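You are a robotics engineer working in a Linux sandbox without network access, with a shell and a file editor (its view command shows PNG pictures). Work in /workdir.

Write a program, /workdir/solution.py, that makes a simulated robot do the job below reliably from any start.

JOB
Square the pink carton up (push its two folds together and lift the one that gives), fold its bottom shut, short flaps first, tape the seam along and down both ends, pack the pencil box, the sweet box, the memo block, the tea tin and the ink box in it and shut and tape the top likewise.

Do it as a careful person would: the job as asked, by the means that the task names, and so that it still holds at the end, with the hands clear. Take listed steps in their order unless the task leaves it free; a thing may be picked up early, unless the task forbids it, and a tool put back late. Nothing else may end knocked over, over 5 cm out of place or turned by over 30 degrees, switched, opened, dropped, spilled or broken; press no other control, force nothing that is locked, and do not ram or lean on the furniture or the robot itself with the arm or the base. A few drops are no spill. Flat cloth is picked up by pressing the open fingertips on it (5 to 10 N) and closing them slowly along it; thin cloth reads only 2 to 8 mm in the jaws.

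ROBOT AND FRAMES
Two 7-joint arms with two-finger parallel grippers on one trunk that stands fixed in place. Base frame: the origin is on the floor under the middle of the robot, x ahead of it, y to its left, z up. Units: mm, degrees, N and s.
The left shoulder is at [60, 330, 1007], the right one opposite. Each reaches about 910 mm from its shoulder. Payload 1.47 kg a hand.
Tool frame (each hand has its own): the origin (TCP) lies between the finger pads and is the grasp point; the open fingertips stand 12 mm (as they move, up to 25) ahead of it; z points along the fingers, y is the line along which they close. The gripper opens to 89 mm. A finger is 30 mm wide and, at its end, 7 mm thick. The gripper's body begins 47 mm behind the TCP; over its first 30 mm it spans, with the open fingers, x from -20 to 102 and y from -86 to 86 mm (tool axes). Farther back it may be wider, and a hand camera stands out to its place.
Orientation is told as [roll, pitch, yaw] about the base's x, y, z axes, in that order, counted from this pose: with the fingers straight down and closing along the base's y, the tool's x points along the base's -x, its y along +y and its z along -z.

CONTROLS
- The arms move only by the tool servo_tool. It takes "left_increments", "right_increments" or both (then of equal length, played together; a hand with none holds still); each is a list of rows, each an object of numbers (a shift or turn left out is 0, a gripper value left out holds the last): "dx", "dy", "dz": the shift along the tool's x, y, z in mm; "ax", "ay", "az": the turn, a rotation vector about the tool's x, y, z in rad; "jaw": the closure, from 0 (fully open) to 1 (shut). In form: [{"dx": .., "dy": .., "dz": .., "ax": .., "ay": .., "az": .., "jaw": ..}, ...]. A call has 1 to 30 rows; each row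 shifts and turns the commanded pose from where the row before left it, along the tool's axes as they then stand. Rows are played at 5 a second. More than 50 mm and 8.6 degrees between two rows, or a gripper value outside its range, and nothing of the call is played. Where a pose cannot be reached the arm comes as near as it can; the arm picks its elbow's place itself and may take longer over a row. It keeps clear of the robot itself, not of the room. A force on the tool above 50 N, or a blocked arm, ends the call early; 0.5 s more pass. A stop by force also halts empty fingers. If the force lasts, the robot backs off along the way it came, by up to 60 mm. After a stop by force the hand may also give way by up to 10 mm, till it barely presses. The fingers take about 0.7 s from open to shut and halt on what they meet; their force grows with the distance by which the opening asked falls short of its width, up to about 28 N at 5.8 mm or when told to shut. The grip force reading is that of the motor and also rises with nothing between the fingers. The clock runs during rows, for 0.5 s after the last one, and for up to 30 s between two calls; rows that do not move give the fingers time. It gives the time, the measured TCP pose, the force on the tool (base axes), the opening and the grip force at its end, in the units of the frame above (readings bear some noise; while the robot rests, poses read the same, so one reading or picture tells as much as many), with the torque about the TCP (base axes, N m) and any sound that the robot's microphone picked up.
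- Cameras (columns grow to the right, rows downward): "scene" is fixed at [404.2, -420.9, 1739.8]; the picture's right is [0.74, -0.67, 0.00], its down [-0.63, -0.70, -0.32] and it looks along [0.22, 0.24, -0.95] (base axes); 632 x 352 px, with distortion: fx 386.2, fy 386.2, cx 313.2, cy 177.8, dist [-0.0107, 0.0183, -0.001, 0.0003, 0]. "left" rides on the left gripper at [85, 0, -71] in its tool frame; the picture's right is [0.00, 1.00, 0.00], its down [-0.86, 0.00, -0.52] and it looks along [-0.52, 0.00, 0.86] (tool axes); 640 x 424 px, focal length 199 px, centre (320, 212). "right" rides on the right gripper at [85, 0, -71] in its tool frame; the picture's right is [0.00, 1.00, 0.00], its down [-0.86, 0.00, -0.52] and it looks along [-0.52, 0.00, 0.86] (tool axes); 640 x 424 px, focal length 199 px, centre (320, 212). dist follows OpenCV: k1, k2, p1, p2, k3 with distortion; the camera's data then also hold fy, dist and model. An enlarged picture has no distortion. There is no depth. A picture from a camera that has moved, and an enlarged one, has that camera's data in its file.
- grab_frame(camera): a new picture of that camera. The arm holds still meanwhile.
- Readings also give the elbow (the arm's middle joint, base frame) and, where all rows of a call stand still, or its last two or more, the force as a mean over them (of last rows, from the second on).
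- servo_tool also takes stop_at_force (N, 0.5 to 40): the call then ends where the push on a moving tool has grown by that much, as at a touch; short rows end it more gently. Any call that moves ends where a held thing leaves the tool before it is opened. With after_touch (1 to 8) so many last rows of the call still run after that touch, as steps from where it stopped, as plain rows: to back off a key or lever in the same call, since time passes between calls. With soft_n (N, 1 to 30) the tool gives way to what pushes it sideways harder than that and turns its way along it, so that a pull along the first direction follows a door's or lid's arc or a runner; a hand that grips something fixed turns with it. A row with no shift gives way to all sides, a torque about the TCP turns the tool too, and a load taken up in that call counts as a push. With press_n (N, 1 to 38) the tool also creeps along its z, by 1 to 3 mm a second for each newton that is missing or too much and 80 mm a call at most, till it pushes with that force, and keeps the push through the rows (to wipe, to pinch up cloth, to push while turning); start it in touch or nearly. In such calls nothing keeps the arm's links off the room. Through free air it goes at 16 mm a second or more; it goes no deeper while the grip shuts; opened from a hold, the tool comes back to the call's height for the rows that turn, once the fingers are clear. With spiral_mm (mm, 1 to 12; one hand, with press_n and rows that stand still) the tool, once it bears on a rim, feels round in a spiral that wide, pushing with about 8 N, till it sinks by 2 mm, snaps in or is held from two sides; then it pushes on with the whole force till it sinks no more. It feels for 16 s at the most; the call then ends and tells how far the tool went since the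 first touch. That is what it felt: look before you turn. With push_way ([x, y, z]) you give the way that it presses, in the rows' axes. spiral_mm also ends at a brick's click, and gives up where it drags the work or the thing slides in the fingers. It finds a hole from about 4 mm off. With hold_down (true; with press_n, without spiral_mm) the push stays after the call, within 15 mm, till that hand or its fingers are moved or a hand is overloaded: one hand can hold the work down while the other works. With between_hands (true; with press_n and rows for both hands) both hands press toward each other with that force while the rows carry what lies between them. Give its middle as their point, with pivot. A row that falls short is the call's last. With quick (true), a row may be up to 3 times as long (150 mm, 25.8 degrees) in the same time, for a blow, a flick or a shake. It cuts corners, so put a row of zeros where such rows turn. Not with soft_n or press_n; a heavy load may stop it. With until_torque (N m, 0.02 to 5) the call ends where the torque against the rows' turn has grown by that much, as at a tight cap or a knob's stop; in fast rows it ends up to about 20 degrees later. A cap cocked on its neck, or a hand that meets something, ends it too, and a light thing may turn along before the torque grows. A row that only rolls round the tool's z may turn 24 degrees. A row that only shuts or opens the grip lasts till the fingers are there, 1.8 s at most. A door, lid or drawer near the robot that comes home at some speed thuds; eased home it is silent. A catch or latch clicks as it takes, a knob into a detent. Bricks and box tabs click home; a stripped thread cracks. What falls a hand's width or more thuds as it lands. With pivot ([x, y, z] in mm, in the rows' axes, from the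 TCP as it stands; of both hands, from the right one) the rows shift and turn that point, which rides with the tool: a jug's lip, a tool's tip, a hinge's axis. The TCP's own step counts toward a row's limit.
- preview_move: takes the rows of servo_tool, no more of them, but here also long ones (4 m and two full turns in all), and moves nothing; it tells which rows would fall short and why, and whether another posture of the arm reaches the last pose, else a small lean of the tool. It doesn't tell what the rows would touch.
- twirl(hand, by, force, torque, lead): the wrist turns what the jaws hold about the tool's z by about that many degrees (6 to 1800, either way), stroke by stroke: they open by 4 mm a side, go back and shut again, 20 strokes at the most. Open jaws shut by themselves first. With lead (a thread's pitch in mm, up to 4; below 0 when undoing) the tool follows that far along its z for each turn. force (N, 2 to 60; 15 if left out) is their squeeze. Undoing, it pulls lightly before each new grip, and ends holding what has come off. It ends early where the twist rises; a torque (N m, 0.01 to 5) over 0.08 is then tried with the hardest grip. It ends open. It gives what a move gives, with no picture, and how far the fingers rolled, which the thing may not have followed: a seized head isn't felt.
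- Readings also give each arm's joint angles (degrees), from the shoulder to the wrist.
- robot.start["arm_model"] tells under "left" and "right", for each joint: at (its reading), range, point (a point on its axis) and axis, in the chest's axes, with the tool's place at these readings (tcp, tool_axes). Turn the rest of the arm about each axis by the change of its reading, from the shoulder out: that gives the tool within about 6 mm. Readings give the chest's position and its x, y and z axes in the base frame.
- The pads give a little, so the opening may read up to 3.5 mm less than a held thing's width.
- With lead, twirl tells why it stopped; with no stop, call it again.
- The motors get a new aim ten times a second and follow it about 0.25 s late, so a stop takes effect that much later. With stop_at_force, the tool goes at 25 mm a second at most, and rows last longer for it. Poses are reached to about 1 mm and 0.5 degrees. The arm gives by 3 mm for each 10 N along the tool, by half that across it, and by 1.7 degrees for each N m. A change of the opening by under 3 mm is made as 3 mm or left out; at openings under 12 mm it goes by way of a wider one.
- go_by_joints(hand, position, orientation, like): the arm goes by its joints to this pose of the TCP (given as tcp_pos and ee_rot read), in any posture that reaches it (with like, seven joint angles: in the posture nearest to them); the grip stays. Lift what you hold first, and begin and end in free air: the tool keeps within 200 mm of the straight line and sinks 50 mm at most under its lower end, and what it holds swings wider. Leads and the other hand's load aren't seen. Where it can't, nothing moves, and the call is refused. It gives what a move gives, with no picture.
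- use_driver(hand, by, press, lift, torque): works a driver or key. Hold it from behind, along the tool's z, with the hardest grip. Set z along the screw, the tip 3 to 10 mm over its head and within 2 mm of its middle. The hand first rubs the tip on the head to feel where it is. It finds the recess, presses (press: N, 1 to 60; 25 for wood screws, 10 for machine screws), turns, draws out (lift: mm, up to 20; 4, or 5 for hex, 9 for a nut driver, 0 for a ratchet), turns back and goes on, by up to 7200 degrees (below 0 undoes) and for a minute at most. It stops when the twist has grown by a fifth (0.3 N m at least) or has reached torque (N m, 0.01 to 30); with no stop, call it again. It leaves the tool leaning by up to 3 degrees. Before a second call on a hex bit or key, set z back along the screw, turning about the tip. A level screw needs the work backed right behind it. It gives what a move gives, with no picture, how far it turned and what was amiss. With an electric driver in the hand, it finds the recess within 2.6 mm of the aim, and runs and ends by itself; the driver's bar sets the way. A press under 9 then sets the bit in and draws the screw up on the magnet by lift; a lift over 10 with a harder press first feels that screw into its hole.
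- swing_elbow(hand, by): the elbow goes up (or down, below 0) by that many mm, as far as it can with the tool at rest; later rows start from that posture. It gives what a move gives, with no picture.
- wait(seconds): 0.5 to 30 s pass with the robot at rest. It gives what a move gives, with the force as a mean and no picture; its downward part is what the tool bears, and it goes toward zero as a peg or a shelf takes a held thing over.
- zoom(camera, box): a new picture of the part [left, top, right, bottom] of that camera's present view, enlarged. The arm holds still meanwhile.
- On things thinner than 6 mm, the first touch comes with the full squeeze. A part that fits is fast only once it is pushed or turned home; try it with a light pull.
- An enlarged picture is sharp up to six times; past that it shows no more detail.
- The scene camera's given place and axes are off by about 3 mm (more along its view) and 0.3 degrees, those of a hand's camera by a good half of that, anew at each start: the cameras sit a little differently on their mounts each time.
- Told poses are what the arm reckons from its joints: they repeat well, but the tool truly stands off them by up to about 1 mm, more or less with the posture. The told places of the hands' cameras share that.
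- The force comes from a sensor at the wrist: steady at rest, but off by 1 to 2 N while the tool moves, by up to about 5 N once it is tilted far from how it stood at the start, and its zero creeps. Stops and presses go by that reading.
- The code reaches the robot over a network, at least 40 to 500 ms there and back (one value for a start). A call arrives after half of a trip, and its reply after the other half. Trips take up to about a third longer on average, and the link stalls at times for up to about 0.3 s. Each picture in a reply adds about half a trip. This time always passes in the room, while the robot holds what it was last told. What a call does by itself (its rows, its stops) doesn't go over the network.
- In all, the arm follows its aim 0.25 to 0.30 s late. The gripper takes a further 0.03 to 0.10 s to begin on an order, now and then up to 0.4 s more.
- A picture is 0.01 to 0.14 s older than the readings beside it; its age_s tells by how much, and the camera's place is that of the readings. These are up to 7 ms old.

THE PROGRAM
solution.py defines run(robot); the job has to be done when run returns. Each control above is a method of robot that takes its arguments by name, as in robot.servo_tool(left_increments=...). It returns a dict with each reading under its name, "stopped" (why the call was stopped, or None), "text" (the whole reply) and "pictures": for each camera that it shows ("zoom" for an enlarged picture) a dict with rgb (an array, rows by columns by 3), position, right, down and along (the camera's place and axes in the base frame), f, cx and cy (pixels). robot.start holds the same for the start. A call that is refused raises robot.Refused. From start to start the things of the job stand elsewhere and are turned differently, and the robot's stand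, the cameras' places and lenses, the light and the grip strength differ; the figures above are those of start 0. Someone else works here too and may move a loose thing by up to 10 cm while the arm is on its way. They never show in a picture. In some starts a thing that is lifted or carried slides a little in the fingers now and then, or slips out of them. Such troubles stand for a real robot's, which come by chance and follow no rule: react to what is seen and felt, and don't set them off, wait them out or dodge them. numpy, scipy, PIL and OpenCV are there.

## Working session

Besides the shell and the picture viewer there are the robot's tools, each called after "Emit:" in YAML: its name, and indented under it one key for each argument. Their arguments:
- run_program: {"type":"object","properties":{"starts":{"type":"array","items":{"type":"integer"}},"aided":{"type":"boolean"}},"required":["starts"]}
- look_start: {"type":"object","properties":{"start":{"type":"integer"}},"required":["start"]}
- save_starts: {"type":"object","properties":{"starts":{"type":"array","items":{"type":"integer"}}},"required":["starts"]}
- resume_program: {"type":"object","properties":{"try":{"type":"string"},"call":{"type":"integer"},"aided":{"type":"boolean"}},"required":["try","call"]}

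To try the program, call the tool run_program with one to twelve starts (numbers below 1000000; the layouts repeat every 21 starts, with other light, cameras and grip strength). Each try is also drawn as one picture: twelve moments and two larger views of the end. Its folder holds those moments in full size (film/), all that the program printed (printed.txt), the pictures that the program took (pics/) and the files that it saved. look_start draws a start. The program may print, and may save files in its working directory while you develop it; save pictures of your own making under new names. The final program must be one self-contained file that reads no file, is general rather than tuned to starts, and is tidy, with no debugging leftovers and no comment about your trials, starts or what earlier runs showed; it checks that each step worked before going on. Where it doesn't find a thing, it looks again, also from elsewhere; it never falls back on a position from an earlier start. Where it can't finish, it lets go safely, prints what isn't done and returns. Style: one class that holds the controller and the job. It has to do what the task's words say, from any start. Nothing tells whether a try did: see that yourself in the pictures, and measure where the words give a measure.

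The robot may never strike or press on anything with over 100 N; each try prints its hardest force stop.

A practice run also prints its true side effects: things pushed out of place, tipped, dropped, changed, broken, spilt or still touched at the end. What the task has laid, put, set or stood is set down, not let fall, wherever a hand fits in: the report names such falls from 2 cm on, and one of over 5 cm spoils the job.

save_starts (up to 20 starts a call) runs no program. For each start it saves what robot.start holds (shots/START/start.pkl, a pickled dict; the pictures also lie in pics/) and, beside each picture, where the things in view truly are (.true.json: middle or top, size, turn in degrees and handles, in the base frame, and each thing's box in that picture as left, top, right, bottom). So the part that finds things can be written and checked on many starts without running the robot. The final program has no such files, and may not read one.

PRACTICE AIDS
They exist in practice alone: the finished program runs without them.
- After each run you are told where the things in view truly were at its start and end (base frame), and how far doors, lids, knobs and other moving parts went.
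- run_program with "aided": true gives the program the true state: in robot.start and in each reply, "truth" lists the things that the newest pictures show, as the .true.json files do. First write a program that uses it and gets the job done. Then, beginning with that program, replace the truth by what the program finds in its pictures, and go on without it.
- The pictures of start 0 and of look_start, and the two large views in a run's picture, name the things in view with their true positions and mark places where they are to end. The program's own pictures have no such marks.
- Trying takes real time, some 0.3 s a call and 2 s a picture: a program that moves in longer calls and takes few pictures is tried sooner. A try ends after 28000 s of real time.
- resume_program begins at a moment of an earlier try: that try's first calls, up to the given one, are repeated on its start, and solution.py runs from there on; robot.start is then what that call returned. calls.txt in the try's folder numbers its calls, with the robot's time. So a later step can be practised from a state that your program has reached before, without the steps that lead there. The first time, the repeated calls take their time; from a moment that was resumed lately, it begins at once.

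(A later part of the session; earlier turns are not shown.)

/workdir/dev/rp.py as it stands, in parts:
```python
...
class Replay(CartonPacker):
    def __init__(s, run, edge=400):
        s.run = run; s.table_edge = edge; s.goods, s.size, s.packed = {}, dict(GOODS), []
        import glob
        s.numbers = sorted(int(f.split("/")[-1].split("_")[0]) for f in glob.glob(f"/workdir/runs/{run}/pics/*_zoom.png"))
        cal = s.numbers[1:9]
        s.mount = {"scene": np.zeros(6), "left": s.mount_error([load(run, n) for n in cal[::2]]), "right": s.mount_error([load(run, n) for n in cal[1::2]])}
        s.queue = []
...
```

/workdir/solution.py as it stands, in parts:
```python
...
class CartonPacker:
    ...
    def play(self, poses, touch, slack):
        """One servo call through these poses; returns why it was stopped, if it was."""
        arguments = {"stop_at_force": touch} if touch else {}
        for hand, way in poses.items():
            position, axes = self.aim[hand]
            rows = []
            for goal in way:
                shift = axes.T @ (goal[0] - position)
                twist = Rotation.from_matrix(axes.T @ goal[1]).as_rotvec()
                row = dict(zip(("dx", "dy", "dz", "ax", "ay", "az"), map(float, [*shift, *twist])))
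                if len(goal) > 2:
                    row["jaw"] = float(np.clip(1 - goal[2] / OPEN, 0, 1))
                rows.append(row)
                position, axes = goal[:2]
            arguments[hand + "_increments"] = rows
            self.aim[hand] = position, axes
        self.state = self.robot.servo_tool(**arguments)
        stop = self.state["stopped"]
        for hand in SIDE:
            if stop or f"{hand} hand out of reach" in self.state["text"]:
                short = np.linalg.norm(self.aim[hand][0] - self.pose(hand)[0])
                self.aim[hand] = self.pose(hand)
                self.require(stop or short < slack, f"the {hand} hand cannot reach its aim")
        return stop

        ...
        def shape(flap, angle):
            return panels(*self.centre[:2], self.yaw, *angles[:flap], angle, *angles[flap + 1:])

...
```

```bash
cd /workdir && sed -n 1,340p src/see.py
```

```text
    # ------------------------------------------------------------------ seeing

    def view(self, camera, points, margin=40):
        """An enlarged picture of the part of a camera's view in which these points lie."""
        lens = dict(self.robot.start["pictures"][camera])
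        if camera in SIDE:
            (was, before), (position, axes) = self.start_pose[camera], self.pose(camera)
            turn = axes @ before.T
            lens.update({key: turn @ lens[key] for key in ("right", "down", "along")},
                        position=position + turn @ (lens["position"] - was))
        around = np.reshape(points, (-1, 1, 3)) + oblong(2 * margin, 2 * margin)
        pixels = project(lens, around.reshape(-1, 3))
        size = vec(*lens["rgb"].shape[1::-1])
        low = np.clip(pixels.min(axis=0), 0, size - 60)
        high = np.clip(pixels.max(axis=0), low + 50, size - 1)
        box = [int(value) for value in (*low, *high)]
        picture = self.robot.zoom(camera=camera, box=box)["pictures"]["zoom"]
        return self.tint(self.mounted(picture, self.mount[camera]))

    @staticmethod
    def mounted(picture, error):
        """A picture whose camera is shifted (mm) and turned (degrees) along its own axes."""
        axes = np.column_stack([picture["right"], picture["down"], picture["along"]])
        right, down, along = (axes @ Rotation.from_rotvec(np.radians(error[3:])).as_matrix()).T
        return dict(picture, position=picture["position"] + axes @ error[:3],
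                    right=right, down=down, along=along)

    def calibrate(self):
        """Find how the hand cameras sit on their mounts, from views of the room in four poses."""
        self.go_to_rest()
        self.mount["scene"] = np.zeros(6)
        scene = self.view("scene", GOODS_AREA)
        pictures = {hand: [] for hand in SIDE}
        for x, y, z, yaw, lean in ((440, 330, 330, -45, 45), (520, 220, 260, 5, 40),
                                   (440, 190, 340, 25, 60), (500, 300, 250, -25, 22)):
            poses = {hand: (vec(x, side * y, TABLE + z),
                            leaning(heading(side * yaw), lean, heading(side * yaw)), OPEN)
                     for hand, side in SIDE.items()}
            self.move(**poses, step=45)
            self.wait(0.6)
            for hand in SIDE:
                pictures[hand].append(self.robot.zoom(camera=hand, box=[80, 0, 560, 300])["pictures"]["zoom"])
        for hand in SIDE:
            self.mount[hand] = self.mount_error(pictures[hand])
        self.find_table_edge()
        # The scene camera is shifted till it sees the goods where the left camera does.
        near, offsets = self.view("left", GOODS_AREA), []
        for name in GOODS:
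            if self.find_good(scene, name):
                seen = self.goods[name][0]
                if self.find_good(near, name) and np.linalg.norm(self.goods[name][0] - seen) < 25:
                    offsets.append(self.goods[name][0] - seen)
        if offsets:
            self.mount["scene"][:3] = [np.median(offsets, axis=0) @ scene[axis]
                                       for axis in ("right", "down", "along")]
        self.goods.clear()
        self.go_to_rest()

    @staticmethod
    def fingertips(pictures):
        """The slopes of the sight lines to the inner side and the end of each dark, open finger."""
        brightest = np.max([picture["rgb"].max(axis=2) for picture in pictures], axis=0)
        lens, corners = pictures[0], []
        for left in (130, 390):
            part = cv2.resize(brightest[300:, left:left + 120], None, fx=4, fy=4)
            dark = cv2.threshold(part, 0, 1, cv2.THRESH_BINARY_INV | cv2.THRESH_OTSU)[1]
            x, y, width, _, _ = max(cv2.connectedComponentsWithStats(dark)[2][1:] / 4, key=lambda box: box[4])
            corners.append((left + x + width * (left < lens["cx"]), 300 + y))
        return (corners - vec(lens["cx"], lens["cy"])) / lens["f"]

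    def mount_error(self, pictures):
        """The error of a mount under which the rays to the same spots meet, and those to the fingers hit."""
        sift = cv2.SIFT_create(contrastThreshold=0.015, enable_precise_upscale=True)
        spots = [sift.detectAndCompute(cv2.cvtColor(picture["rgb"], cv2.COLOR_RGB2GRAY), None)
                 for picture in pictures]
        pairs = []
        for i, j in combinations(range(len(pictures)), 2):
            matches = cv2.BFMatcher().knnMatch(spots[i][1], spots[j][1], k=2)
            pixels = np.array([(spots[i][0][best.queryIdx].pt, spots[j][0][best.trainIdx].pt)
                               for best, second in matches if best.distance < 0.8 * second.distance])
            if len(pixels):
                pairs.append((i, j, pixels[np.linalg.norm(pixels[:, 0] - pixels[:, 1], axis=1) > 5]))

        def skews(error):
            views = [self.mounted(picture, error) for picture in pictures]
            angles = []
            for i, j, pixels in pairs:
                base = views[j]["position"] - views[i]["position"]
                one, two = rays(views[i], pixels[:, 0]), rays(views[j], pixels[:, 1])
                spread = np.hypot(*(np.linalg.norm(np.cross(base, ray), axis=1) for ray in (one, two)))
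                angles.append(np.degrees(np.cross(one, two) @ base / spread))
            return np.concatenate(angles)

        def misses(error):
            tips = (FINGERTIPS - error[:3]) @ Rotation.from_rotvec(np.radians(error[3:])).as_matrix()
            slopes = np.diagonal(tips / tips[..., 2:], axis1=1, axis2=2)
            return np.r_[skews(error)[sound] / (limit / 3), (slopes - seen).ravel() / 0.001,
                         error / (2, 2, 3, 0.25, 0.25, 0.25)]

        error, seen = np.zeros(6), self.fingertips(pictures)
        for limit in (1.0, 0.3) if pairs else ():
            sound = np.abs(skews(error)) < limit
            error = least_squares(misses, error, loss="soft_l1").x
        return error

    def tint(self, picture):
        """Add each pixel's colour and brightness against the table's, and its place on it."""
        smooth = cv2.GaussianBlur(picture["rgb"].astype(np.float32), (0, 0), 1.0)
        light = np.log(smooth + 8)
        glare = smooth[..., 0] > np.percentile(smooth[..., 0], 99.7) - 6
        colour = light[..., 0] - light[..., 1] + 1j * (light[..., 2] - light[..., 1])
        rows, columns = np.indices(colour.shape)
        floor = on_plane(picture, np.stack([columns, rows], axis=-1), TABLE)
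        bare = ((np.abs(floor[..., 0] - 700) < 195) & (floor[..., 1] > -650)
                & (floor[..., 1] < min(self.table_edge - 10, 480))
                & (colour.real + colour.imag < 0.2) & (colour.imag - colour.real < 0.35)
                & (light[..., 1] > 4.4))
        bare = next(part for part in (bare & ~glare, bare, bare | True) if part.sum() > 1000)
        table = np.median(colour.real[bare]) + 1j * np.median(colour.imag[bare])
        return dict(picture, colour=colour - table, floor=floor, glare=glare,
                    light=light[..., 1] - np.median(light[..., 1][bare]))

    @staticmethod
    def scale(picture, point):
        """Millimetres to a pixel at a point."""
        return max((point - picture["position"]) @ picture["along"], 30) / picture["f"]

    @staticmethod
    def coloured(picture, name):
        colour = picture["colour"]
        red, blue = colour.real, colour.imag
        if name == "carton":
            # Sun and shade trade red for blue, so their sum tells pink best.
            mask = ((red + blue > np.where(picture["glare"], 0.11, 0.21))
                    & (blue > 0.2 * red - 0.03) & (blue < 0.3) & (red < 0.62))
        elif name == "sweet box":
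            # White is only a little bluer than the table next to it, and so are some shadows.
            bare = np.float32((np.abs(colour) < 0.12) & (blue < 0.04))
            reach = (int(0.2 * picture["f"]),) * 2
            table = cv2.blur(blue * bare, reach) / (cv2.blur(bare, reach) + 0.02)
            least = 0.056 - 0.08 * np.minimum(picture["light"], 0)
            mask = (blue - table > least) & (np.abs(colour) < 0.25) & (picture["light"] > -0.7)
        else:
            direction, tolerance, least, most = COLOURS[name]
            mask = ((np.abs(wrap(np.angle(colour, deg=True) - direction)) < tolerance)
                    & (np.abs(colour) > least) & (np.abs(colour) < most))
            # Whatever has more red than the camera can take looks greener than it is.
            mask &= (picture["rgb"][..., 0] < 248) | (name != "memo block")
        return mask.astype(np.uint8)

    @staticmethod
    def blobs(mask, speck, gap):
        """The outlines in a mask, largest first, less specks and gaps of so many pixels."""
        for action, size in ((cv2.MORPH_OPEN, speck), (cv2.MORPH_CLOSE, gap)):
            disc = cv2.getStructuringElement(cv2.MORPH_ELLIPSE, (int(size / 2) * 2 + 1,) * 2)
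            mask = cv2.morphologyEx(mask, action, disc)
        outlines = cv2.findContours(mask, cv2.RETR_EXTERNAL, cv2.CHAIN_APPROX_NONE)[0]
        return sorted(outlines, key=cv2.contourArea, reverse=True)

    @staticmethod
    def filled(picture, outlines):
        mask = np.zeros(picture["colour"].shape, np.uint8)
        for outline in outlines:
            cv2.fillPoly(mask, [np.int32(np.round(outline * 8))], 1, shift=3)
        return mask

    @staticmethod
    def distances(mask):
        """Each pixel's distance from the mask's border, below zero inside."""
        outside, inside = (cv2.distanceTransform(part, cv2.DIST_L2, 5) for part in (1 - mask, mask))
        return np.clip(np.where(mask, 0.5 - inside, outside - 0.5), -300, 300)

    def fit(self, sights, panels, guess, slack):
        """Fit a shape's values so that the outline of its panels runs along the masks' borders.

        A sight is (picture, mask, weight).  Also gives the share of the outline that agrees.
        """
        shares = np.linspace(0.06, 0.94, 8)[:, None, None, None]

        def edges(values):
            corners = panels(values)
            return (corners + shares * (np.roll(corners, 1, axis=1) - corners)).reshape(-1, 3)

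        def read(field, pixels):
            return map_coordinates(field, pixels.T[::-1], order=1, mode="nearest")

        values = guess = np.array(guess, float)
        middle = edges(values).mean(axis=0)
        fields = [self.distances(mask) * self.scale(picture, middle) for picture, mask, _ in sights]
        weights = [weight for *_, weight in sights]
        for tolerance in (15, 5, 2):
            rims = []
            for picture, mask, _ in sights:
                drawn = self.filled(picture, project(picture, panels(values)))
                # The masks show no narrow slots.
                drawn = self.blobs(drawn, 0, 9 / self.scale(picture, middle))
                drawn = self.distances(self.filled(picture, drawn))
                pixels = project(picture, edges(values))
                rims.append((read(drawn, pixels) > -1.3) & (pixels > 2).all(axis=1)
                            & (pixels < vec(*mask.shape[::-1]) - 3).all(axis=1))

            def gaps(values):
                points = edges(values)
                return [read(field, project(sight[0], points[rim]))
                        for sight, field, rim in zip(sights, fields, rims)]

            def misses(values):
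                return np.concatenate([weight * gap for weight, gap in zip(weights, gaps(values))]
                                      + [(values - guess) / slack])

            values = least_squares(misses, values, loss="cauchy", f_scale=tolerance,
                                   ftol=1e-3, max_nfev=25).x
        weight = np.repeat(weights, [rim.sum() for rim in rims])
        agree = np.abs(np.concatenate(gaps(values))) * weight < 3
        return values, np.average(agree, weights=weight) if weight.sum() > 12 else 0.0

    def find_table_edge(self):
        """The first sharp step in colour, going left over the table, that runs all along it."""
        xs, ys = np.arange(520, 860, 4.0), np.arange(180, 640, 2.0)
        grid = np.stack(np.broadcast_arrays(xs[:, None], ys, TABLE), axis=-1)
        for camera in ("left", "scene"):
            picture = self.view(camera, grid[::20, ::20], 10)
            pixels = project(picture, grid).astype(np.float32)
            rgb = cv2.remap(np.log(picture["rgb"].astype(np.float32) + 8), pixels[..., 0],
                            pixels[..., 1], cv2.INTER_LINEAR, borderMode=cv2.BORDER_REPLICATE)
            step = np.percentile(np.abs(rgb[:, 4:] - rgb[:, :-4]).sum(axis=2), 35, axis=0)
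            found = np.flatnonzero(step > 0.25)
            if found.size:
                self.table_edge = ys[2 + found[0] + np.argmax(step[found[0]:found[0] + 6])]
                return
        raise RuntimeError("the table's left edge was not seen")

    def good_panels(self, name, size):
        round_ = name == "tea tin" and size[0] == size[1]
        return solid(circle(size[0] / 2) if round_ else oblong(*size[:2]), size[2])

    def good_outlines(self, picture, name):
        """The convex outlines in a picture that have a good's colour and about its size."""
        mask = self.coloured(picture, name)
        if name == "sweet box":
            # White also shows on the labels of the others.
            others = [outline for other in GOODS if other != name
                      for outline in self.good_outlines(picture, other)]
            mask &= self.distances(self.filled(picture, others)) > 2
        rows, columns = mask.shape
        pixel = self.scale(picture, picture["floor"][rows // 2, columns // 2])
        length, width, _ = GOODS[name]
        detail = np.abs(picture["light"] - cv2.GaussianBlur(picture["light"], (0, 0), 2.5))
        patches = []
        for outline in self.blobs(mask, (3 if name == "sweet box" else 2) / pixel, 5 / pixel)[:25]:
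            hull = cv2.convexHull(outline)[:, 0]
            points = on_plane(picture, hull, TABLE + 15)
            middle = (points.min(axis=0) + points.max(axis=0)) / 2
            if 470 < middle[0] < 1000 and -500 < middle[1] < self.table_edge + 15:
                patches.append((cv2.contourArea(np.float32(points[:, :2])), middle, hull))
        patches.sort(key=lambda patch: -patch[0])
        outlines = []
        while patches:
            # A label may cut the colour into pieces.
            area, middle, _ = patches[0]
            near = [patch[0] >= 0.1 * area and np.linalg.norm(patch[1] - middle) < 0.8 * length
                    for patch in patches]
            hull = cv2.convexHull(np.vstack([patch[2] for patch in compress(patches, near)]))[:, 0]
            patches = [patch for patch, taken in zip(patches, near) if not taken]
            area = cv2.contourArea(np.float32(on_plane(picture, hull, TABLE + 15)[:, :2]))
            whole = (hull > 0).all() and (hull < (columns - 1, rows - 1)).all()
            if whole and 0.45 < area / (length * width) < 4.5:
                # A bleached patch without print is only sunlight on the table.
                depth = self.distances(self.filled(picture, [hull]))
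                core = depth < 0.4 * depth.min()
                if np.median(picture["rgb"][core, 0]) < 248 or np.percentile(detail[core], 90) > 0.02:
                    outlines.append(hull)
        return outlines

    def find_good(self, picture, name, rough=False):
        """Fit a good, lying on its base or on its side, in a picture; True if it is there.

        A `rough` picture only overrules what is known if the good has clearly moved.
        """
        length, width, height = GOODS[name]
        best = 0.6, None, None
        for outline in self.good_outlines(picture, name)[:4]:
            if self.on_carton(picture, outline):
                continue
            sights = [(picture, self.filled(picture, [outline]), 1.0)]
            (x, y), sides, yaw = cv2.minAreaRect(
                np.float32(on_plane(picture, outline, TABLE + height / 2)[:, :2]))
            yaw += 90 * (sides[0] < sides[1])
            turns = (0, 30, 60) if length == width and name != "tea tin" else (0,)
            # An unlikely place or side has to fit all the better.
            astray = 0.3 * (np.linalg.norm(self.goods[name][0] - (x, y, TABLE)) > 140
                            if name in self.goods else x > 915)
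            options = [((length, width, height), turn, astray) for turn in turns]
            options += [((length, height, width), turn, astray + 0.15 + 0.1 * rough) for turn in (0, 90)]
            for size, turn, doubt in options:
                if best[0] > 1 - doubt:
                    break
                panels = self.good_panels(name, size)
                values, agree = self.fit(sights, lambda values: placed(panels, *values),
                                         (x, y, yaw + turn), 100)
                if agree - doubt > best[0]:
                    best = agree - doubt, values, size
        _, values, size = best
        if size is None:
            return False
        centre = vec(*values[:2], TABLE)
        if not (rough and name in self.goods and np.linalg.norm(centre - self.goods[name][0]) < 12):
            self.goods[name], self.size[name] = (centre, values[2]), size
        return True

    def box_tops(self, picture, size):
        """Where a picture shows four straight edges round a patterned top of this size.

        Gives (score, place on the table, yaw) for each such spot.
        """
        middle = on_plane(picture, vec(*picture["light"].shape[::-1]) / 2, TABLE + size[2])
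        cell = max(1.0, self.scale(picture, middle))
        span = cell * np.arange(-150, 151)
        light = cv2.GaussianBlur(np.log(picture["rgb"].astype(np.float32) + 25), (0, 0), 0.7)

        def blur(field, down, across):
            return cv2.GaussianBlur(field, (0, 0), sigmaX=across / cell, sigmaY=down / cell)

        for yaw in range(0, 90, 3):
            grid = middle + span[:, None, None] * heading(yaw) + span[:, None] * heading(yaw + 90)
            plan = cv2.remap(light, np.float32(project(picture, grid)), None, cv2.INTER_LINEAR,
                             borderMode=cv2.BORDER_REPLICATE)
            # The difference of two blurs keeps sharp edges and drops the soft ones of shadows.
            bands = [np.subtract(*(blur(plan, *np.roll((width * cell, 4.5), axis)) for width in (1, 2.5)))
                     for axis in (0, 1)]
            edges = [np.linalg.norm(np.gradient(bands[axis], axis=axis), axis=2) for axis in (0, 1)]
            busy = blur(sum(edges), 8, 8)
            edges = [edge / (edge + 0.005 + busy / 4) for edge in edges]
            for turn, sides in ((0, size[:2]), (90, size[1::-1])):
                counts = np.round(vec(*sides) / cell).astype(int)
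                runs = [np.roll(uniform_filter1d(edges[axis], counts[1 - axis], 1 - axis), shift, axis)
                        for axis in (0, 1) for shift in counts[axis] // 2 - np.array([0, counts[axis]])]
                score = (0.7 * np.mean(runs, axis=0) + 0.3 * np.min(runs, axis=0)) * busy / (busy + 0.01)
                peaks = (score > 0.4) & (score == cv2.dilate(score, np.ones((15, 15))))
                yield from ((value, point - size[2] * Z, yaw + turn)
```

```bash
cd /workdir && sed -n 340,666p src/see.py
```

```text
                yield from ((value, point - size[2] * Z, yaw + turn)
                            for value, point in zip(score[peaks], grid[peaks]))

    def examine(self, pictures, name, least=0.55):
        """Find a good in close views; a pale box by its edges first, as light may take its colour."""
        known = self.goods.get(name, (np.inf,))[0]
        best = least, None, None
        for picture, size in product(pictures, {GOODS[name], self.size[name]} if name in PALE_GOODS else ()):
            for score, centre, yaw in self.box_tops(picture, size):
                score += 0.1 * (np.linalg.norm(centre - known) < 25)
                if (score > best[0] and 490 < centre[0] < 950 and centre[1] < self.table_edge
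                        and self.gap(centre[None], name) > 8):
                    best = score, (centre, yaw), size
        if best[1] is None:
            return any(self.find_good(picture, name) for picture in pictures)
        self.goods[name], self.size[name] = best[1:]
        return True

    def sight_good(self, name, camera="left"):
        return self.examine([self.view(camera, self.goods[name][0], 130)], name)

    def look_down(self, point, height=300):
        """The left camera's picture of the table round a point."""
        way = unit((point - self.shoulder("left")) * (1, 1, 0))
        pose = point + height * Z - 130 * way, leaning(way, 35, way)
        self.prepare("left", [pose])
        self.move(left=pose + (OPEN,), step=45)
        return self.view("left", point, 260)

    def survey_goods(self):
        """Find the goods that are not packed yet, from above and, if need be, from close by."""
        self.go_to_rest()
        picture = self.view("scene", GOODS_AREA)
        missing = [name for name in GOODS
                   if name not in self.packed and not self.find_good(picture, name, rough=True)]
        for name in GOODS:
            # With a part of its colour gone, a good looks as narrow as one that lies on its side.
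            if name not in self.packed + missing and self.size[name] != GOODS[name]:
                self.sight_good(name, "scene")
        spots = [self.goods[name][0] for name in missing if name in self.goods]
        for spot in spots + [vec(x, y, TABLE) for x, y in ((660, 140), (640, 330), (690, -40))]:
            if missing:
                picture = self.look_down(np.minimum(spot, (720, np.inf, np.inf)))
                missing = [name for name in missing if not self.find_good(picture, name)]
        for name in missing:
            if self.fell_into_carton(name):
                self.packed.append(name)
                continue
            self.go_to_rest()
            tiles = [self.view("scene", vec(x, y, TABLE), 130)
                     for x in (580, 710, 840) for y in np.arange(self.table_edge - 80, -100, -130)]
            self.require(self.examine(tiles, name, 0.47), f"the {name} was not found")

    def fell_into_carton(self, name):
        """Whether a good that was last known to be over the carton is seen in it."""
        if self.is_flat() or np.linalg.norm(self.goods[name][0] - self.centre) > 170:
            return False
        picture = self.look_down(self.centre, 340)
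        return any(self.on_carton(picture, outline) for outline in self.good_outlines(picture, name))

    def is_flat(self):
        return self.angle < 18

    def on_carton(self, picture, outline):
        """Whether an outline lies within that of the opened carton."""
        column, row = outline.mean(axis=0).astype(int)
        return not self.is_flat() and self.filled(picture, project(picture, self.shape))[row, column]

    @staticmethod
    def tube_panels(x, y, yaw, angle):
        """The carton lying on its front wall, whose middle is at x, y, and open by an angle."""
        rise = vec(150 * cos(angle), 0, 150 * sin(angle) + 6)
        left, right = vec(-HALF_LONG, 0, 1.5), vec(HALF_LONG, 0, 1.5)
        panels = []
        for start, end in ((left, right), (right, right + rise - 3 * X),
                           (right + rise - 3 * X, left + rise), (left + rise, left)):
            for inset, half in ((0, LONG_HINGE), (3, LONG_HINGE + FLAP + 1)):
                near, far = start + inset * unit(end - start), end - inset * unit(end - start)
                panels.append([near - half * Y, far - half * Y, far + half * Y, near + half * Y])
        return placed(np.array(panels), x, y, yaw)

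    @staticmethod
    def box_panels(level, x, y, yaw, *angles):
        """The standing carton; the angles are those of its upper flaps, in turn from the far one."""
        walls = oblong(2 * HALF_LONG + 2, 2 * HALF_WIDE + 2) + (level - LONG_HINGE) * Z
        panels = list(solid(walls, LONG_HINGE + SHORT_HINGE))
        for turn, angle in zip(range(0, 360, 90), angles):
            out, across = heading(turn), heading(turn + 90)
            half, span, hinge = ((HALF_WIDE, 102, LONG_HINGE) if turn % 180
                                 else (HALF_LONG, 72, SHORT_HINGE))
            root = half * out + (level + hinge) * Z
            foot = half * out + max(level - hinge - FLAP, 2) * Z
            for tip in (root + FLAP * (Z * cos(angle) - out * sin(angle)), foot):
                panels.append([root - span * across, root + span * across,
                               tip + span * across, tip - span * across])
        return placed(np.array(panels), x, y, yaw)

    def pink_sight(self, camera, panels, margin, weight=1.0):
        """A camera's sight of the pink patches that belong to a carton expected as `panels`."""
        picture = self.view(camera, panels, margin)
        pixel = self.scale(picture, panels.mean(axis=(0, 1)))
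        expected = self.filled(picture, project(picture, panels))
        red, blue = picture["colour"].real, picture["colour"].imag
        # Sun bleaches the carton nearly white, and the vivid goods' patterns blur to pink.
        bleached = picture["glare"] & (blue > 0.08) & (red + blue > 0.04)
        vivid = np.uint8((red > 0.62) | (blue > 0.3))
        mask = self.coloured(picture, "carton") & (expected | (self.distances(vivid) * pixel > 7))
        picture["sure"] = (mask > 0) | ~bleached
        mask |= bleached & (self.distances(expected) * pixel < 14)
        outlines = self.blobs(mask, 3 / pixel, 7 / pixel)
        outlines = [outline for outline in outlines
                    if (self.filled(picture, [outline]) & expected).sum() * pixel ** 2 > 1500]
        return picture, self.filled(picture, outlines), weight

    def watch(self, way=Y, height=370):
        """Hold both hands high beside the carton, their cameras toward it."""
        poses = {}
        centre = np.clip(self.centre, vec(520, -130, TABLE), vec(660, 60, TABLE))
        for hand, side in SIDE.items():
            out = side * way
            position = np.minimum(centre + 250 * out + height * Z, vec(610, np.inf, np.inf))
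            poses[hand] = position, leaning(-out, 75 - height / 10, out), OPEN
            self.prepare(hand, [poses[hand][:2]])
        self.move(**poses, step=45)
        for hand in SIDE:
            self.settle(hand)

    def fit_carton(self, panels, way=Y, angles=(), slack=60, height=370):
        """Measure the carton's place and yaw with all three cameras; gives its angles and the sights."""
        guess = vec(*self.centre[:2], self.yaw, *angles)
        for margin, aside, least in ((70, 0, 0.6), (140, 0, 0.6), (140, 20, 0.55), (140, -20, 0.5)):
            self.watch(turned(Z, aside) @ way, height)
            picture, mask, _ = scene = self.pink_sight("scene", panels(*guess), margin, 0.2)
            expected = self.filled(picture, project(picture, panels(*guess)))
            # An arm may hide a part of the carton; only pink beyond the guess shows that it has moved.
            if (mask > expected).sum() > 0.12 * mask.sum():
                middle = panels(*guess)[..., 2].mean()
                seen, was = (on_plane(picture, np.argwhere(part).mean(axis=0)[::-1], middle)
                             for part in (mask, expected))
                guess[:2] += (seen - was)[:2]
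            sights = [scene] + [self.pink_sight(hand, panels(*guess), margin) for hand in SIDE]
            for turn in (0, 25, -25):
                start = guess + turn * (np.arange(len(guess)) == 2)
                values, agree = self.fit(sights, lambda values: panels(*values), start, slack)
                if agree > least:
                    self.centre, self.yaw = vec(*values[:2], TABLE), values[2]
                    self.shape = panels(*values)
                    return values[3:], sights
        raise RuntimeError("the carton is not seen as it should be")

    def still_there(self):
        """Whether nothing of the carton shows outside of where it was last seen."""
        picture, mask, _ = self.pink_sight("scene", self.shape, 110)
        pixel = self.scale(picture, self.shape.mean(axis=(0, 1)))
        outside = self.distances(self.filled(picture, project(picture, self.shape))) * pixel > 15
        return (mask & outside & ~picture["glare"]).sum() * pixel ** 2 < 1500

    def find_flat(self):
        """Find the middle of the flat carton's front wall, and its yaw."""
        area = vec(680, -150, TABLE) + oblong(460, 900)
        for camera in ("scene", "right", "left"):
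            if camera == "right":
                self.watch()
            picture = self.view(camera, area)
            for outline in self.blobs(self.coloured(picture, "carton"), 3, 5)[:3]:
                points = on_plane(picture, outline[:, 0], TABLE + 6)
                (x, y), sides, yaw = cv2.minAreaRect(np.float32(points[:, :2]))
                if abs(max(sides) - 357) < 35 and abs(min(sides) - 250) < 35:
                    self.yaw = wrap(yaw + 90 * (sides[0] > sides[1]), 180) - 90
                    self.centre = vec(x, y, TABLE) - heading(self.yaw) * (LEFT_FOLD + RIGHT_FOLD) / 2
                    return
        raise RuntimeError("the flat carton was not found")

    def look_at_tube(self, angle):
        """Measure the lying carton, which is open by about that angle."""
        (self.angle,), _ = self.fit_carton(self.tube_panels, Y, [angle])
        self.look_again = partial(self.look_at_tube, self.angle)

    def look_at_end(self):
        """Measure the carton that stands on one end, its open top toward the robot."""
        panels = solid(oblong(2 * LONG_HINGE + FLAP, 2 * HALF_WIDE + 2) - FLAP / 2 * X, 2 * HALF_LONG + 2)
        self.fit_carton(partial(placed, panels))
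        self.look_again = self.look_at_end

    def look_at_box(self, level, short, long):
        """Measure the standing carton, whose upper flaps should be at these angles.

        Gives the angles that suit the pictures best, in turn from the far flap.
        """
        panels, expected = partial(self.box_panels, level), (short, long) * 2
        # From high up, flaps that lean out have the same outline as upright ones.
        angles, sights = self.fit_carton(panels, self.sides(), expected, vec(60, 60, 30, 4, 4, 4, 4),
                                         290 if long < 0 else 370)
        angles = wrap(angles)

        def shape(flap, angle):
            return panels(*self.centre[:2], self.yaw, *angles[:flap], angle, *angles[flap + 1:])

        def misfit(flap, angle):
            return 20 * abs(angle - expected[flap]) + sum(
                (self.filled(picture, project(picture, shape(flap, angle))) != mask)[picture["sure"]].sum()
                * weight * self.scale(picture, self.centre + level * Z) ** 2
                for picture, mask, weight in sights)

        for flap in (1, 3, 0, 2):
            angles[flap] = min([angles[flap], *range(-70, 91, 8)], key=partial(misfit, flap))
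        self.shape = shape(0, angles[0])
        self.look_again = partial(self.look_at_box, level, short, long)
        # Glare may mislead the search, so the expected angles get their turn when a step keeps failing.
        self.flaps = expected if self.attempt % 3 == 2 else angles
        return angles

    def gun_parts(self, picture):
        """The blue patches that may be the gun's hub, with its side, and its handle, with its yaw."""
        hubs, handles = [], []
        for outline in self.blobs(self.coloured(picture, "tape gun"), 3, 5)[:8]:
            points = on_plane(picture, outline[:, 0], TABLE + GUN_HEIGHT + 20)
            (x, y), sides, yaw = cv2.minAreaRect(np.float32(points[:, :2]))
            if 35 < max(sides) < 95 and not 30 < min(sides) < 55:
                hubs.append((vec(x, y, TABLE), outline, 1 if min(sides) > 30 else -1))
            elif 12 < min(sides) < 48 and 95 < max(sides) < 160:
                handles.append((vec(x, y, TABLE), outline, yaw + 90 * (sides[0] < sides[1])))
        return hubs, handles

    def gun_seen(self, picture):
        """The lying tape gun, by its two blue parts; or None.

        Gives the middle of its handle, its yaw, and 1 if its roll lies on top, else -1.
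        """
        for (hub, round_outline, side), (handle, long_outline, _) in product(*self.gun_parts(picture)):
            if side > 0:
                parts = circle(HUB_RADIUS) + HUB, oblong(126, 17.5) + vec(7, -1, -15)
                reach, askew = 127, 12
            else:
                # The side plate hides most of the hub and a part of the handle.
                parts = circle(HUB_RADIUS)[14:23] + HUB * (1, -1, 1), oblong(108, 17.5) + vec(-2, 1, -23)
                reach, askew = 142, -21
            if abs(np.linalg.norm(hub - handle) - reach) < 20:
                panels = np.concatenate([solid(parts[0], 0.5), solid(parts[1], 30)]) + GUN_HEIGHT * Z
                sights = [(picture, self.filled(picture, [round_outline, long_outline]), 1.0)]
                values, agree = self.fit(sights, lambda values: placed(panels, *values),
                                         (*handle[:2], bearing(hub - handle) - askew), 100)
                if agree > 0.6:
                    return vec(*values[:2], TABLE), values[2], side
        return None

    def standing_gun(self, pictures):
        """A tape gun that stands on its edge, by its handle, which rises toward the head; or None."""
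        handles = [(picture, *handle) for picture in pictures for handle in self.gun_parts(picture)[1]]
        sights = [(picture, self.filled(picture, [outline]), 1.0) for picture, _, outline, _ in handles]
        frame = turned(Y, -21) @ turned(X, -90)
        panels = solid(oblong(126, 17.5) + vec(7, -1, -15), 30) @ frame.T + 32 * Z
        fits = [self.fit(sights, lambda values: placed(panels, *values), (*middle[:2], yaw + turn), 100)
                for _, middle, _, yaw in handles[:2] for turn in (0, 180)]
        values, agree = max(fits, key=lambda fit: fit[1], default=(None, 0))
        return (vec(*values[:2], TABLE), values[2], 0) if agree > 0.5 else None

    def find_gun(self):
        """Look down on the table's right part, from one place after another.

        Gives the middle of the gun's handle, its yaw, and its side: 0 if it stands on its edge.
        """
        pictures = []
        for x, y in ((560, -560), (560, -330), (540, -720), (640, -450), (560, -100)):
            pose = vec(x, y, TABLE + 300), leaning(X, GUN_SLANT, X)
            self.prepare("right", [pose])
            self.move(right=pose + (OPEN,), step=45)
            for camera in ("right", "scene"):
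                pictures.append(self.view(camera, vec(720, y, TABLE) + oblong(520, 640)))
                if found := self.gun_seen(pictures[-1]):
                    return found
        found = self.standing_gun(pictures[::2])
        self.require(found, "the tape gun was not found")
        return found

    def sight_gun(self, middle, yaw):
        found = self.gun_seen(self.view("right", middle + np.outer((-60, 180), heading(yaw)), 140))
        return found[:2] if found and found[2] > 0 else None

    def sight_grip(self):
        """Where the right hand holds the gun: along it, over its middle plane, and the slant."""
        position, axes = self.pose("right")

        def hub(values):
            point, slant = self.gun_grip(np.eye(3), values[3] * Y, values[:3])
            return position + (solid(circle(HUB_RADIUS) + HUB, 0.5) - point) @ slant @ axes.T

        expected = vec(*self.grip + self.grip_error, 0)
        picture = self.view("right", hub(expected), 70)
        outlines = self.blobs(self.coloured(picture, "tape gun"), 3, 5)[:1]
        for droop in (0, 20, -15):
            values, agree = self.fit([(picture, self.filled(picture, outlines), 3.0)], hub,
                                     expected + droop * vec(0, 0.8, 1, 0), 20)
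            if agree > 0.7 and abs(values[3]) < 8:
                return values[:3]
        return None

    def tape_runs(self, picture, start, end, across):
        """Whether a strip of tape lies without a gap between two points of the carton."""
        line = np.linspace(start, end, int(np.linalg.norm(end - start) / 2))
        pixels = project(picture, line[:, None] + np.outer(np.arange(-50, 51), across))
        pixels = pixels.astype(np.float32)
        pink = cv2.remap(self.coloured(picture, "carton"), pixels[..., 0], pixels[..., 1],
                         cv2.INTER_NEAREST, borderValue=1)
        return bool(((pink == 0).sum(axis=1) > 30).all())

    def is_taped(self, level):
        """Look along the seam and at both ends."""
        if self.look_at_box(level, 90, 90)[1::2].min() < 75:
            return False
        along = heading(self.yaw)
        left = np.cross(Z, along)
        top = self.centre + (level + LONG_HINGE + 1.5) * Z
        far, near = top + (HALF_LONG + 1.5) * along, top - (HALF_LONG + 1.5) * along
        if not self.tape_runs(self.view("left", [far, near], 70), far - 5 * along, near + 5 * along, left):
            return False
        for edge, offset, turn, lean in ((far, vec(90, -110, 45), -15, 0),
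                                         (near, vec(-170, -130, 90), -143, 22)):
            outward = heading(self.yaw + turn)
            pose = top + turned(Z, self.yaw) @ offset, leaning(-outward, lean, outward)
            self.prepare("right", [pose])
            self.move(right=pose + (OPEN,), step=40)
            picture = self.view("right", [edge, edge - 60 * Z], 60)
            if not self.tape_runs(picture, edge - 12 * Z, edge - 40 * Z, left):
                return False
        return True
```

```bash
cd /workdir && cmp solution.py runs/085_start1043/solution.py && echo same && python3 - <<'E'
import glob,cv2,numpy as np,json
def strip(s,idx):
    d=f'runs/085_start{s}'
    fs=sorted(glob.glob(d+'/pics/*_zoom.png'),key=lambda f:int(f.split('/')[-1].split('_')[0]))
    out=[]
    for i in idx:
        im=cv2.imread(fs[i]); h,w=im.shape[:2]; k=min(230/w,170/h); im=cv2.resize(im,None,fx=k,fy=k,interpolation=cv2.INTER_AREA)
        im=cv2.copyMakeBorder(im,0,172-im.shape[0],0,232-im.shape[1],0); t=f"{s}:{fs[i].split('/')[-1].split('_')[0]}"
        cv2.putText(im,t,(3,14),0,.5,(0,0,0),3); cv2.putText(im,t,(3,14),0,.5,(0,255,255),1); out.append(im)
    return np.hstack(out)
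cv2.imwrite('m.png',np.vstack([strip(1043,range(11,18)),strip(1043,range(18,25)),strip(1039,range(11,18)),strip(1040,range(13,20))]))
E
sed -n 20,110p runs/085_start1043/calls.txt | tr '\n' ';' | sed 's/servo_tool/s/g'
```

```text
same
20 30.4 s zoom;21 31.8 s zoom;22 32.1 s zoom;23 35.5 s go_by_joints;24 38.3 s go_by_joints;25 38.5 s zoom;26 38.8 s zoom;27 43.2 s s;28 43.4 s zoom;29 45.5 s s;30 45.7 s zoom;31 48.3 s s;32 50.7 s s;33 52.8 s s;34 54.4 s s;35 55.5 s s;36 56.8 s s;37 59.1 s s;38 60.6 s s;39 61.5 s s;40 62.8 s s;41 64.1 s s;42 66.8 s s;43 69.5 s go_by_joints;44 71.5 s go_by_joints;45 71.7 s zoom;46 72.0 s zoom;47 76.2 s s;48 76.4 s zoom;49 78.2 s s;50 79.7 s go_by_joints;51 81.8 s s;52 82.0 s zoom;53 84.4 s s;54 86.8 s s;55 88.6 s s;56 91.7 s s;57 95.0 s s;58 96.1 s s;59 97.4 s s;60 100.2 s s;61 100.4 s zoom;62 102.0 s s;63 104.5 s s;64 105.6 s s;65 109.9 s s;66 113.2 s s;67 114.2 s s;68 115.5 s s;69 118.2 s s;70 118.3 s zoom;71 121.4 s s;72 123.9 s s;73 126.1 s s;74 130.0 s s;75 133.3 s s;76 134.4 s s;77 135.8 s s;78 140.9 s s;79 143.7 s s;80 146.4 s s;81 148.1 s s;82 149.4 s s;83 152.5 s go_by_joints;84 152.6 s zoom;85 156.6 s s;86 156.8 s zoom;87 158.4 s s;88 159.9 s go_by_joints;89 162.9 s s;90 163.1 s zoom;91 165.4 s s;92 167.9 s s;93 169.7 s s;94 173.4 s s;95 176.9 s s;96 178.0 s s;97 180.1 s s;98 187.1 s s;99 189.8 s s;100 192.4 s s;101 194.9 s s;102 196.5 s s;103 199.1 s go_by_joints;104 199.3 s zoom;105 204.1 s s;106 204.3 s zoom;107 206.0 s s;108 207.6 s go_by_joints;109 211.4 s s;110 211.6 s zoom;
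```

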